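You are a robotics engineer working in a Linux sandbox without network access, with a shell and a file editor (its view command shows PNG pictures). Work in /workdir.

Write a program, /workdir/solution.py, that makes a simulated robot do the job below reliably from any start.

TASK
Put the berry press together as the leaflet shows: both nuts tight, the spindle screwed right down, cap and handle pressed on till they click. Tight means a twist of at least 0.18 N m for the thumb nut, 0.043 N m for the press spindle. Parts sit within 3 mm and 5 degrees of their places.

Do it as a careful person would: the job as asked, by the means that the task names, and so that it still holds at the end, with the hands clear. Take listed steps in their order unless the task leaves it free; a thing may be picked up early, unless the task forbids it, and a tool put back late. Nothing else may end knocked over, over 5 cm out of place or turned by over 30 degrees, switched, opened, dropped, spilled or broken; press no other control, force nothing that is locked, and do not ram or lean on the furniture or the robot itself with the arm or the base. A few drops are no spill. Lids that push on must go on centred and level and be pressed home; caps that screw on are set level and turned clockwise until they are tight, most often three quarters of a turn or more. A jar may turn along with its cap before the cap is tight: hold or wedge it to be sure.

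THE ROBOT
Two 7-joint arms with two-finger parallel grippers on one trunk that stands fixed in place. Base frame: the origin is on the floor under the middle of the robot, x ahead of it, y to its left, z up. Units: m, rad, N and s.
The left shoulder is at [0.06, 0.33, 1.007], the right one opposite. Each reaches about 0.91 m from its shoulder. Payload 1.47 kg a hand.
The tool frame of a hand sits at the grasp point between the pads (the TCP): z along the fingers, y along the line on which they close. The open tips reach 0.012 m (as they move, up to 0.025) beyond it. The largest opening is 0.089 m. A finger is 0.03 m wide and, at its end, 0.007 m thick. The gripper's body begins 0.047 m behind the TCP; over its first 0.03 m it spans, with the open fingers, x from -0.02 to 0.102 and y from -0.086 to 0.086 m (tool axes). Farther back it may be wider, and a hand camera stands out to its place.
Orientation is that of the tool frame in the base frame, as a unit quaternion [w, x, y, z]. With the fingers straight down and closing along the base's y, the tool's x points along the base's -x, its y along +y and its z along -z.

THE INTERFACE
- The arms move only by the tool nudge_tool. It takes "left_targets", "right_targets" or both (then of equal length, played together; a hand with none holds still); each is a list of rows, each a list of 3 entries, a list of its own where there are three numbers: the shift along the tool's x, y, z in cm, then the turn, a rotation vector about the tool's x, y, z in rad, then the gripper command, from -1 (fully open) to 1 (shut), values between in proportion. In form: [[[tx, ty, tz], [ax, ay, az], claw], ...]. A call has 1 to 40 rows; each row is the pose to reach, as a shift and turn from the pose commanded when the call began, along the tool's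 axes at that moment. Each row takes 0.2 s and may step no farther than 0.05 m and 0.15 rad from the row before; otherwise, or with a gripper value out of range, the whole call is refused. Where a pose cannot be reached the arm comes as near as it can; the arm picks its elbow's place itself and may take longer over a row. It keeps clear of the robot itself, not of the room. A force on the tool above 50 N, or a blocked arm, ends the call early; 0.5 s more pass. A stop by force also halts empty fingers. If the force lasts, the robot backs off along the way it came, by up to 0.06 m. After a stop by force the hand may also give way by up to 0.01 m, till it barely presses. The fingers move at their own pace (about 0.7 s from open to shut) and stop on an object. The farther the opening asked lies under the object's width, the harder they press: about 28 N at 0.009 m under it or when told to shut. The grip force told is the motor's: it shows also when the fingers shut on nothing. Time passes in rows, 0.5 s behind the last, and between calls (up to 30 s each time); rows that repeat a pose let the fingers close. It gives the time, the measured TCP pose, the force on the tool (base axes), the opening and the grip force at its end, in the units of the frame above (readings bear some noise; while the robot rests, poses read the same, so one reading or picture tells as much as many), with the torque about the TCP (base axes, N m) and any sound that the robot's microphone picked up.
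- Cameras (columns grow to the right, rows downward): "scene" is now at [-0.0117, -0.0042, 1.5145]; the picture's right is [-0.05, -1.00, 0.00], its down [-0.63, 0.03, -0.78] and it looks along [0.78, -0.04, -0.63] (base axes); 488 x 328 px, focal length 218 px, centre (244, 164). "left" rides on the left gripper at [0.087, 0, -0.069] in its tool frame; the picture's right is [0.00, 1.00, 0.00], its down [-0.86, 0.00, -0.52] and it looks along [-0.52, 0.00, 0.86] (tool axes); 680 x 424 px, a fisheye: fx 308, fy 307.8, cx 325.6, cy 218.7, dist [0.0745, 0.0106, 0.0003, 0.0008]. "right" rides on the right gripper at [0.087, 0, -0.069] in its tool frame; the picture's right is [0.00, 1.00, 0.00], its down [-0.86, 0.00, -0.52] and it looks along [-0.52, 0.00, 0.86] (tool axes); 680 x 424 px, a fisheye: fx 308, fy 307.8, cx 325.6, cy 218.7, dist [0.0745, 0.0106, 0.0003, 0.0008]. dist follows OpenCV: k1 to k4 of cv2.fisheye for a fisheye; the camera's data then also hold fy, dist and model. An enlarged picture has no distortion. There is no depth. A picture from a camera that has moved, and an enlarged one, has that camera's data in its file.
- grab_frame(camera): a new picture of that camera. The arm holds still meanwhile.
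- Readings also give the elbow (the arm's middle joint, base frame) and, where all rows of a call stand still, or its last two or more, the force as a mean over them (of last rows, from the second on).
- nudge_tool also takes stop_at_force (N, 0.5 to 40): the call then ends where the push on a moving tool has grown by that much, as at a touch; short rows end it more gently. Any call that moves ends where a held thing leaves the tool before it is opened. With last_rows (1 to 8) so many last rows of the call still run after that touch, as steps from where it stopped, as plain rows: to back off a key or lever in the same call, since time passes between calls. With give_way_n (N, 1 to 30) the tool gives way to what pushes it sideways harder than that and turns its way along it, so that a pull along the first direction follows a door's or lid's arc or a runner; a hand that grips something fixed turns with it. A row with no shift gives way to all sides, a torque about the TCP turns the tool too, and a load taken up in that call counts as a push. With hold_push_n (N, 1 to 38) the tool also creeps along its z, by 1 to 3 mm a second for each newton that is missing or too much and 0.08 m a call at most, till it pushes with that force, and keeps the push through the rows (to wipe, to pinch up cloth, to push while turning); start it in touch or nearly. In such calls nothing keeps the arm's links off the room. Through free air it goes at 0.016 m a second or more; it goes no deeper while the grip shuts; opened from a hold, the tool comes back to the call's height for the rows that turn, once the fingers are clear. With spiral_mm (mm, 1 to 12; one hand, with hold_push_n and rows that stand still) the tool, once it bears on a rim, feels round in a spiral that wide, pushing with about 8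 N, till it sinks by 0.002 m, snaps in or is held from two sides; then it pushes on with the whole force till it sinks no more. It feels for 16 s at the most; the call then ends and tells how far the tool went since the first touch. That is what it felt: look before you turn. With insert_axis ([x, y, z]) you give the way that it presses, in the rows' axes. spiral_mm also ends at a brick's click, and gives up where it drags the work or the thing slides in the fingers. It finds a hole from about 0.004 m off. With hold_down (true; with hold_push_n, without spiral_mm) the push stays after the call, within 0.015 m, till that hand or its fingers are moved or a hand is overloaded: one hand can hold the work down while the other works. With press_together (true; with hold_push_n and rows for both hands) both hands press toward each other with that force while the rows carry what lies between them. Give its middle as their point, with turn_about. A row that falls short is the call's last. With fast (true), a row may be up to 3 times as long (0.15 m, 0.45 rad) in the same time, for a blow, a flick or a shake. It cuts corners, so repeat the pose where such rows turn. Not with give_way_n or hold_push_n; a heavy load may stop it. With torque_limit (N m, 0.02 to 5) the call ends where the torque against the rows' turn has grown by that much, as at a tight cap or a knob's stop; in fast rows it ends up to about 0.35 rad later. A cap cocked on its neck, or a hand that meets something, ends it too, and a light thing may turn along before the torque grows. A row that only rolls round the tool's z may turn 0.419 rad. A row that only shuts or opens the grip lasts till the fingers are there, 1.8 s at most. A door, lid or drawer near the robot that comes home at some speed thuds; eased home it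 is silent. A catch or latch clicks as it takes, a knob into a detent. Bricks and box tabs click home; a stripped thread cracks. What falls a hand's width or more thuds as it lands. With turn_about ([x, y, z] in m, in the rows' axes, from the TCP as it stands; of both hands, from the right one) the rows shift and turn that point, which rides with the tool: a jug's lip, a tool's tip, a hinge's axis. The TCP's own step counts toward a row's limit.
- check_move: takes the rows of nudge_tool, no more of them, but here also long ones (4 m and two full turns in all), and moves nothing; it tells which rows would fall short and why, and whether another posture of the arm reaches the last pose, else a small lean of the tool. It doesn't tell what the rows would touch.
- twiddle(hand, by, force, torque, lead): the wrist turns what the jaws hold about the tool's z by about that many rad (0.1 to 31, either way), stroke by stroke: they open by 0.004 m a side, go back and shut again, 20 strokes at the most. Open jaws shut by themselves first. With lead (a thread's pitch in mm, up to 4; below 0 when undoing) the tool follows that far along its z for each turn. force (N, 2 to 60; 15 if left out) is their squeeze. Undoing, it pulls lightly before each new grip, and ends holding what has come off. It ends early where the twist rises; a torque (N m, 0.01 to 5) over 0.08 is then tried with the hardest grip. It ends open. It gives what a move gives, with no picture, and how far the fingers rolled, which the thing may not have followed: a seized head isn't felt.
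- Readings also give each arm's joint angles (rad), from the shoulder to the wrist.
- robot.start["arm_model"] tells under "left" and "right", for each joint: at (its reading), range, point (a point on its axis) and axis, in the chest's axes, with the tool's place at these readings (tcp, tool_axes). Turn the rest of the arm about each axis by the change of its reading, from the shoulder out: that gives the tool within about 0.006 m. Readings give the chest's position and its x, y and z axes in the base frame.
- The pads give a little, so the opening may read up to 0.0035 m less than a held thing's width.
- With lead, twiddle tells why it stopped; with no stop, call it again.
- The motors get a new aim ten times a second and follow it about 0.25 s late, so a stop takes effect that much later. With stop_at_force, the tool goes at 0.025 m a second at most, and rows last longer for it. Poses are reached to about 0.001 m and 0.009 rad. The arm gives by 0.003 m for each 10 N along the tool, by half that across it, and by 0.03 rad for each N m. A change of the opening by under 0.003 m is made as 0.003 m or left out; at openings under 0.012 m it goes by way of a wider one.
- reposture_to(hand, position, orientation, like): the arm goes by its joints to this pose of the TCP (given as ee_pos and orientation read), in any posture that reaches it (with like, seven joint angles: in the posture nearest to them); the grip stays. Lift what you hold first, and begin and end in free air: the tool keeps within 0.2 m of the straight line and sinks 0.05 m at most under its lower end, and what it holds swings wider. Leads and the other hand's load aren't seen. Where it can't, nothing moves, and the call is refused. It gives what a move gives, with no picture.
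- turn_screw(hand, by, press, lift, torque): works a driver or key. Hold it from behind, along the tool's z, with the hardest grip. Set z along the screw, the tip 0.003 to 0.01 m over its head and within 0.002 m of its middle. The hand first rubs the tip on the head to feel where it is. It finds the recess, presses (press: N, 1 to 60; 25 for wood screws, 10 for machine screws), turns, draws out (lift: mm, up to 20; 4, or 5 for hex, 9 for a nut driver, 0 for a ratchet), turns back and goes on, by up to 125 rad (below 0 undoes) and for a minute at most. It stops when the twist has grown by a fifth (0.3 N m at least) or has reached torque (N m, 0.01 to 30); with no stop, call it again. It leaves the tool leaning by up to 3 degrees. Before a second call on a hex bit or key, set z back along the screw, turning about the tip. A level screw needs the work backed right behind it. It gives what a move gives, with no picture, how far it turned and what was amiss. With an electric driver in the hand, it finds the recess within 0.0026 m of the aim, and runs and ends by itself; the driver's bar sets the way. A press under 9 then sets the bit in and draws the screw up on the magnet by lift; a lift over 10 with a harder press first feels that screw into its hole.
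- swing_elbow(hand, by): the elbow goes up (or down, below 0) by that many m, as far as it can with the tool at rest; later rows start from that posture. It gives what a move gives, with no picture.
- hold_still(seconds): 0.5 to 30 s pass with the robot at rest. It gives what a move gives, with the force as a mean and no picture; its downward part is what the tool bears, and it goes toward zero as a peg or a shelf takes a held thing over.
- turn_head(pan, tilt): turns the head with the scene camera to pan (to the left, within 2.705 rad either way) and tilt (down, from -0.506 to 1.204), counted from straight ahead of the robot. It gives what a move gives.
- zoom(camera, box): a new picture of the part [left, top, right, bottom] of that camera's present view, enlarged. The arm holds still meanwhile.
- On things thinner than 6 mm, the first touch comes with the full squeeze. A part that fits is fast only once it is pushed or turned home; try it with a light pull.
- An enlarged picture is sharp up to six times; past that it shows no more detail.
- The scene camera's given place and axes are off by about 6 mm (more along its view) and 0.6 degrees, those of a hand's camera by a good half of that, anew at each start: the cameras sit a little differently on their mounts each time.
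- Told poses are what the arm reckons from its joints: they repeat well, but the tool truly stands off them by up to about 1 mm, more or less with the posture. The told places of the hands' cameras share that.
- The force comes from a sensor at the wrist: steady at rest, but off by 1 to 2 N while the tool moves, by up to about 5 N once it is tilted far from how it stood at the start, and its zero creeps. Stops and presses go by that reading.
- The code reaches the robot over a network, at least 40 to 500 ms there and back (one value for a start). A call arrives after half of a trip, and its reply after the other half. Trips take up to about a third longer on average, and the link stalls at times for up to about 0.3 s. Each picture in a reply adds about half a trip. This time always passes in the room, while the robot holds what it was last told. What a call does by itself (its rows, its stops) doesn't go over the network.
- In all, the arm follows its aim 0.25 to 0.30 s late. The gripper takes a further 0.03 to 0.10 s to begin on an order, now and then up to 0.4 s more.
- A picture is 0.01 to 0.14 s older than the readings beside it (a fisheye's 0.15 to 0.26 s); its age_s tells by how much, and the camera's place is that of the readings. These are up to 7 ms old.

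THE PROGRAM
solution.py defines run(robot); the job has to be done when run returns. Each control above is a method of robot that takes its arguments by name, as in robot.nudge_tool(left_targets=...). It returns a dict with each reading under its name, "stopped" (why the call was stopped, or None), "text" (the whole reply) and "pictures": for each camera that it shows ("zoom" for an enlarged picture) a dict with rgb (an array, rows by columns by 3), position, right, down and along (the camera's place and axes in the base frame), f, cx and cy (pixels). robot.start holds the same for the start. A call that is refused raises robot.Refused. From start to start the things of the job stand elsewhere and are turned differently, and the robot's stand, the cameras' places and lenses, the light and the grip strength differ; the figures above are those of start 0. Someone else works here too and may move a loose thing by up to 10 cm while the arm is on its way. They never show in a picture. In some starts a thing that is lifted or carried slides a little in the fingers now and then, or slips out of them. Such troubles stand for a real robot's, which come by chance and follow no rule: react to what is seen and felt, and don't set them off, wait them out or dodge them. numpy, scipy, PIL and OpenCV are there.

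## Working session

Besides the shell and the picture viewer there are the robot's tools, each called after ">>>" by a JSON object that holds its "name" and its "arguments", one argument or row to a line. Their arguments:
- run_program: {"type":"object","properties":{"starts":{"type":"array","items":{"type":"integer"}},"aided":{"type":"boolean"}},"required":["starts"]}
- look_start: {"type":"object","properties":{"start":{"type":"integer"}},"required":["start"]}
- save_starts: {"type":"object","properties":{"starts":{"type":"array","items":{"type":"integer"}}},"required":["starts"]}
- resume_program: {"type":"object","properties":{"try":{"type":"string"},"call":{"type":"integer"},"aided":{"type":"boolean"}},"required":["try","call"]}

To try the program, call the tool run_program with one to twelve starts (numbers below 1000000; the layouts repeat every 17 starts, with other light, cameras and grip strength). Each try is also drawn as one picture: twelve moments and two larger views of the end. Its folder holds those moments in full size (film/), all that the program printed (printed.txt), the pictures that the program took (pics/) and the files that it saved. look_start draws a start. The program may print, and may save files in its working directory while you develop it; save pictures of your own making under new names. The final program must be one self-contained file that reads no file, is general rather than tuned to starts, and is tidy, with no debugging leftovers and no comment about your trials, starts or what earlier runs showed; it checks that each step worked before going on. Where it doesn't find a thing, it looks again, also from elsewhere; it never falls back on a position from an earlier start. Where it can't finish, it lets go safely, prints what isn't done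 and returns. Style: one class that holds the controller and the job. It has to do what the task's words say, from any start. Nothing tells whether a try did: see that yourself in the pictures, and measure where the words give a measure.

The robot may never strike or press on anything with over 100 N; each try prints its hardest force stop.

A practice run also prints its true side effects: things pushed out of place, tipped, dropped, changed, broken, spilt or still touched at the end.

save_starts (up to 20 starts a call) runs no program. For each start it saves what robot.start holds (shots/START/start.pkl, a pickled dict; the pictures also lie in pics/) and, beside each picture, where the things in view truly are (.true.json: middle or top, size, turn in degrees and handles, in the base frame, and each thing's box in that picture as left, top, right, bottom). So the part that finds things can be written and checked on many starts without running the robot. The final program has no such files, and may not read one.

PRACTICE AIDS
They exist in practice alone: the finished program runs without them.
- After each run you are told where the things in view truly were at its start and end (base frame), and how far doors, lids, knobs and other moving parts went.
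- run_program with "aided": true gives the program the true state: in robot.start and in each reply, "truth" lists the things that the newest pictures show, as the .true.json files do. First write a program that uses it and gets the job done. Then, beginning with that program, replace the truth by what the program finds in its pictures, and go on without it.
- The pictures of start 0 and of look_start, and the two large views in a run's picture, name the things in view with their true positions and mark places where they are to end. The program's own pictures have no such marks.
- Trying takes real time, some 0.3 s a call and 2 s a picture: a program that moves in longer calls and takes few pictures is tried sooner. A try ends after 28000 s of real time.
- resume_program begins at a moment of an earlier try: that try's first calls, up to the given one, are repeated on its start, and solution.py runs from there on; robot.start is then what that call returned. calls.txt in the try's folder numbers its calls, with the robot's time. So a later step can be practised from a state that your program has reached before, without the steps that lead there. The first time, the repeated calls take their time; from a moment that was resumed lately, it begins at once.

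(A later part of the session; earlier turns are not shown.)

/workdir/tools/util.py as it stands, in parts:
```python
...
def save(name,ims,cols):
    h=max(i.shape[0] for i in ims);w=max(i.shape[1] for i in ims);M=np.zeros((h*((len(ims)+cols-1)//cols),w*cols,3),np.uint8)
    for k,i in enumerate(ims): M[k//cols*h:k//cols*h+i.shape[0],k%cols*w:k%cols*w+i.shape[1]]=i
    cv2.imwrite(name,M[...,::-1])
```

View /tmp/s136.png

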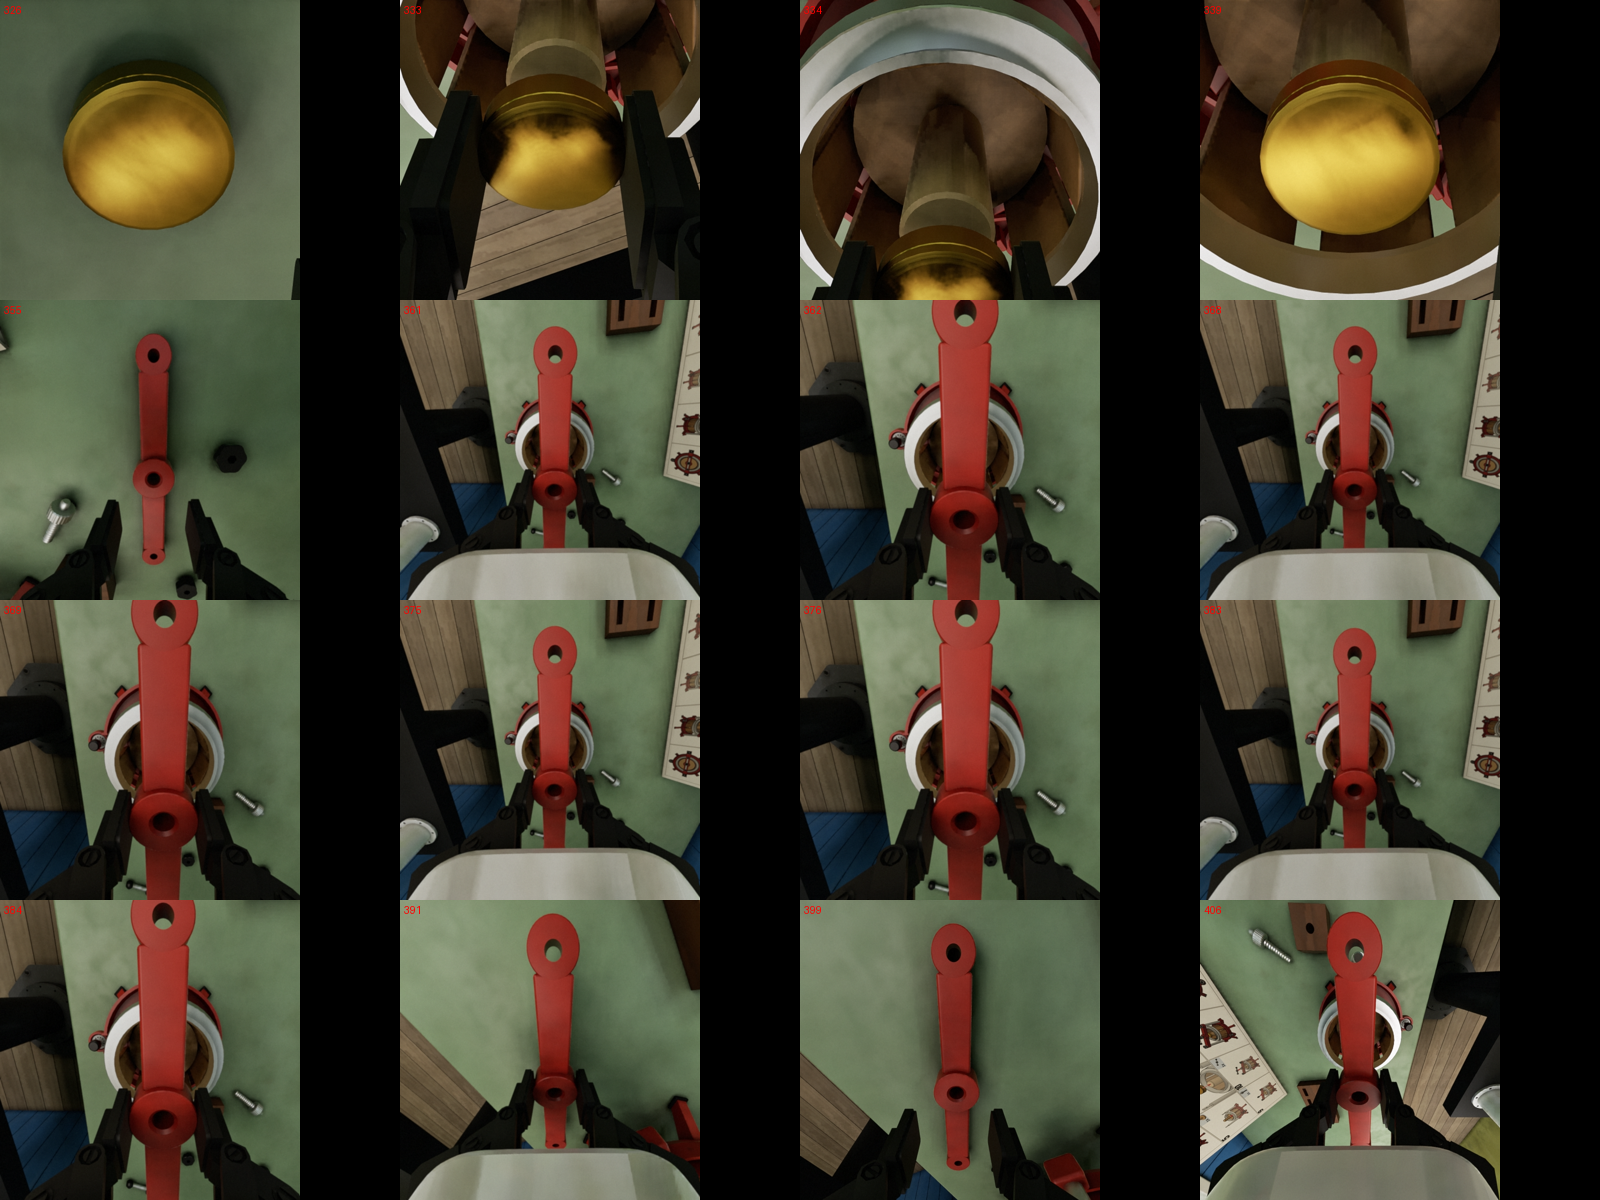

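View /tmp/s138.png

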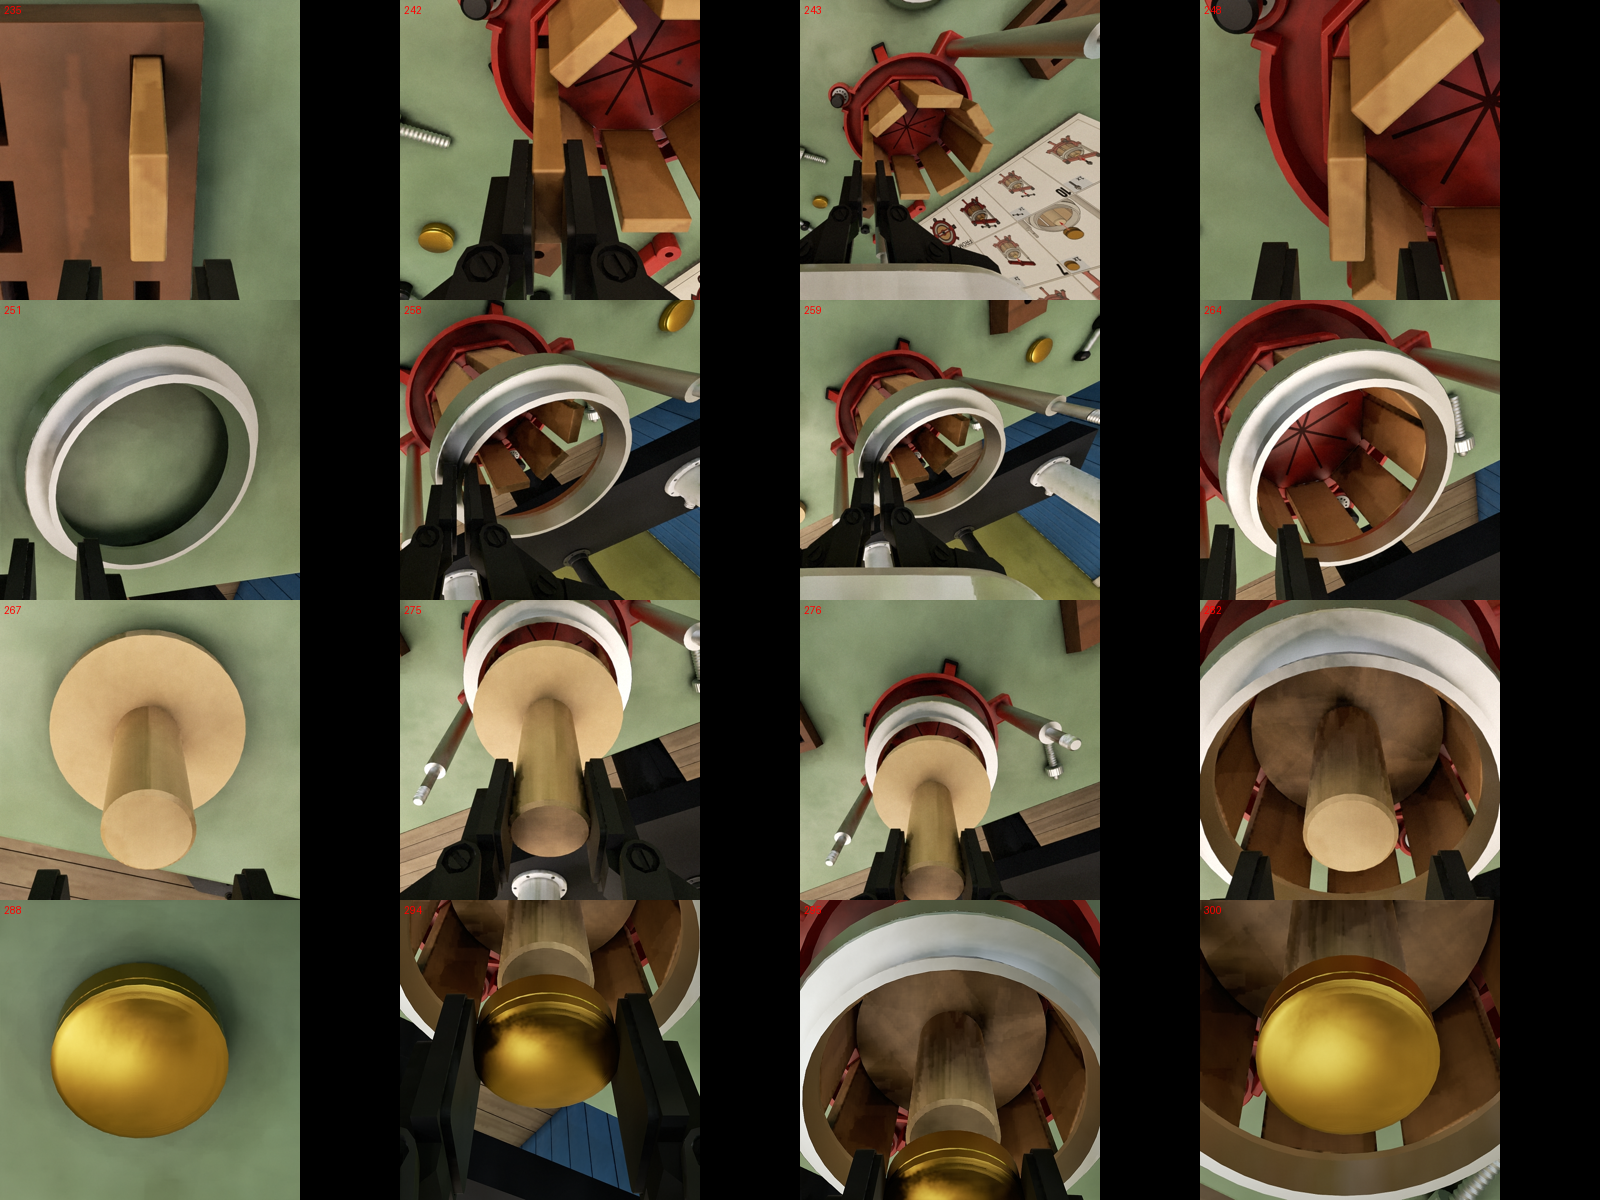

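```bash
cd /workdir && python3 - <<'EOF'
from PIL import Image, ImageDraw
items=[('044_start136','269'),('044_start136','285'),('044_start136','290'),('044_start138','227'),('044_start138','243'),('044_start138','248')]
sh=Image.new('RGB',(1800,1200))
for i,(r,k) in enumerate(items):
    im=Image.open(f'runs/{r}/pics/{k}_zoom.png').convert('RGB').resize((600,600))
    ImageDraw.Draw(im).text((4,4),r+' '+k,fill=(255,255,0))
    sh.paste(im,((i%3)*600,(i//3)*600))
sh.save('/tmp/st.png')
EOF
```

```text
(no output)
```

View /tmp/st.png

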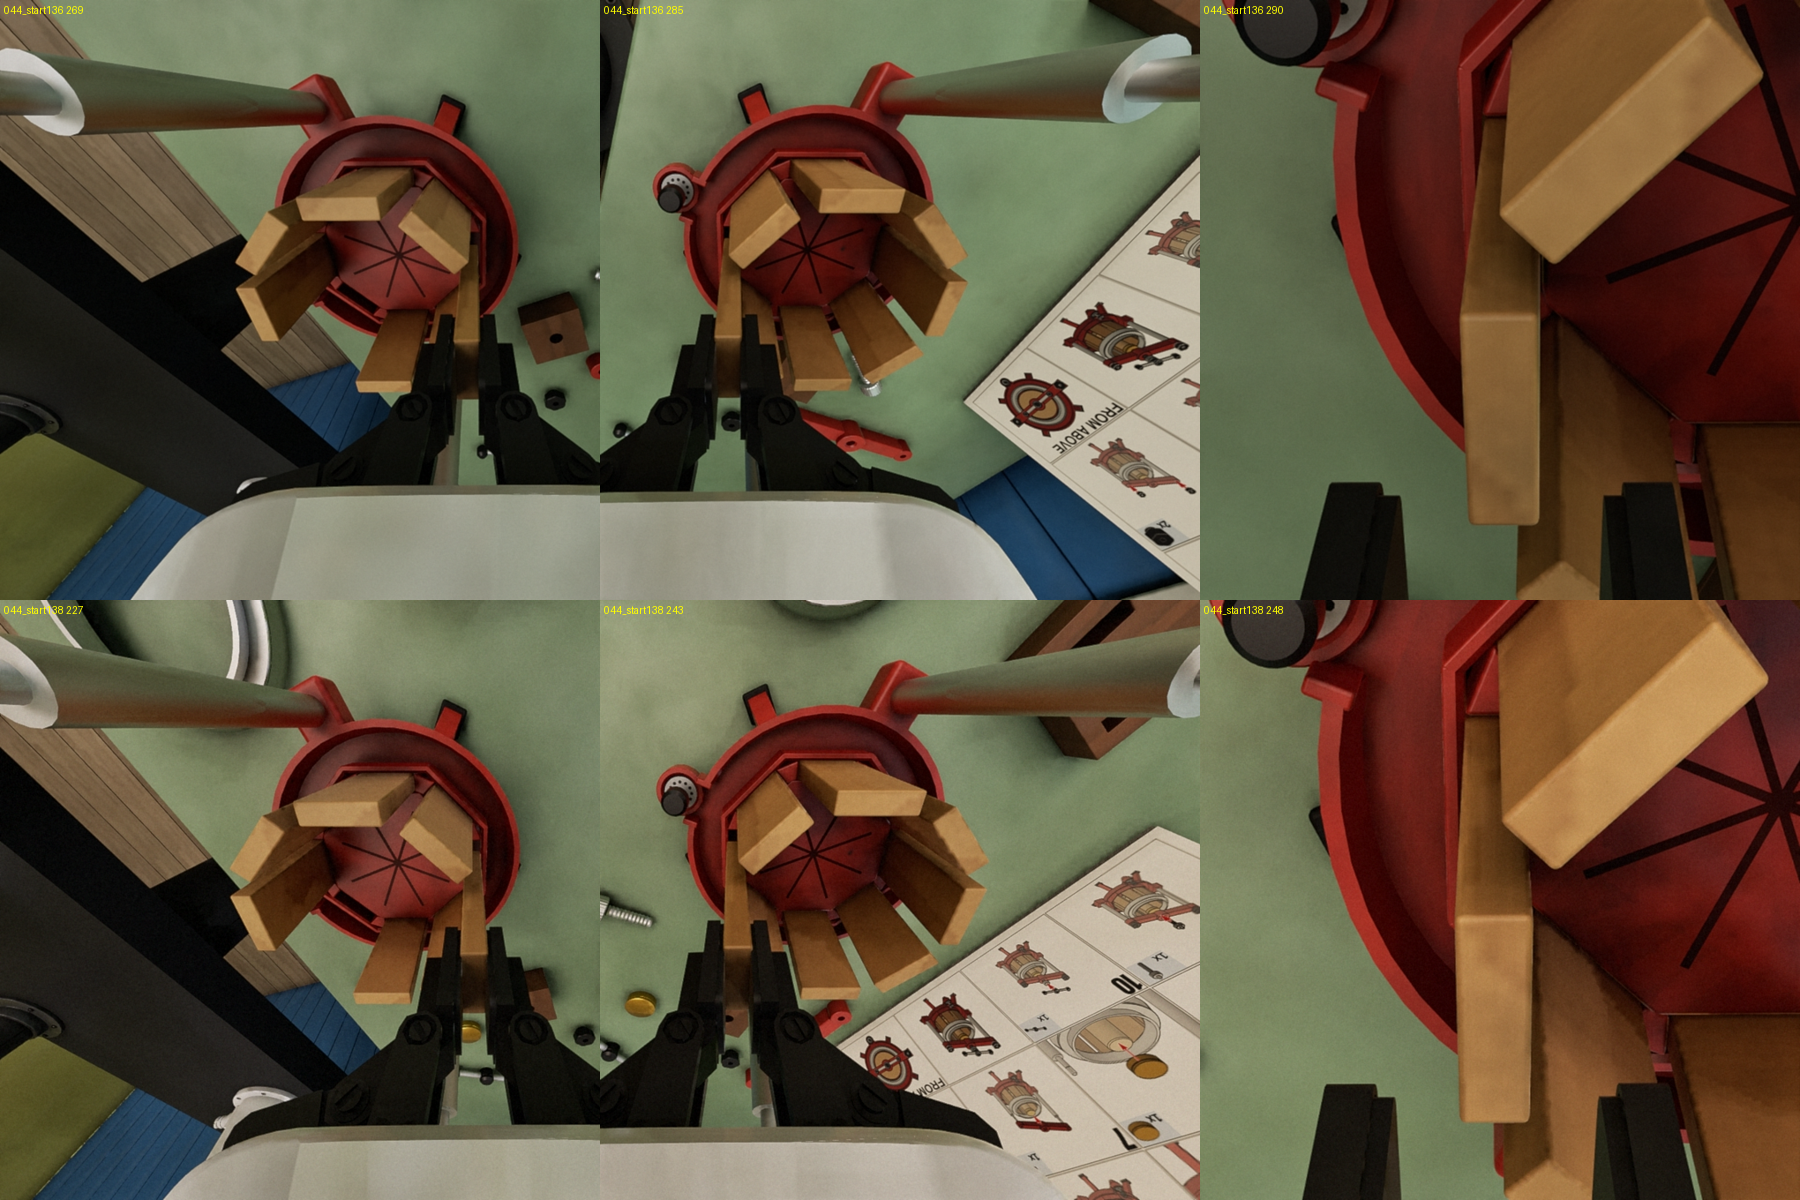

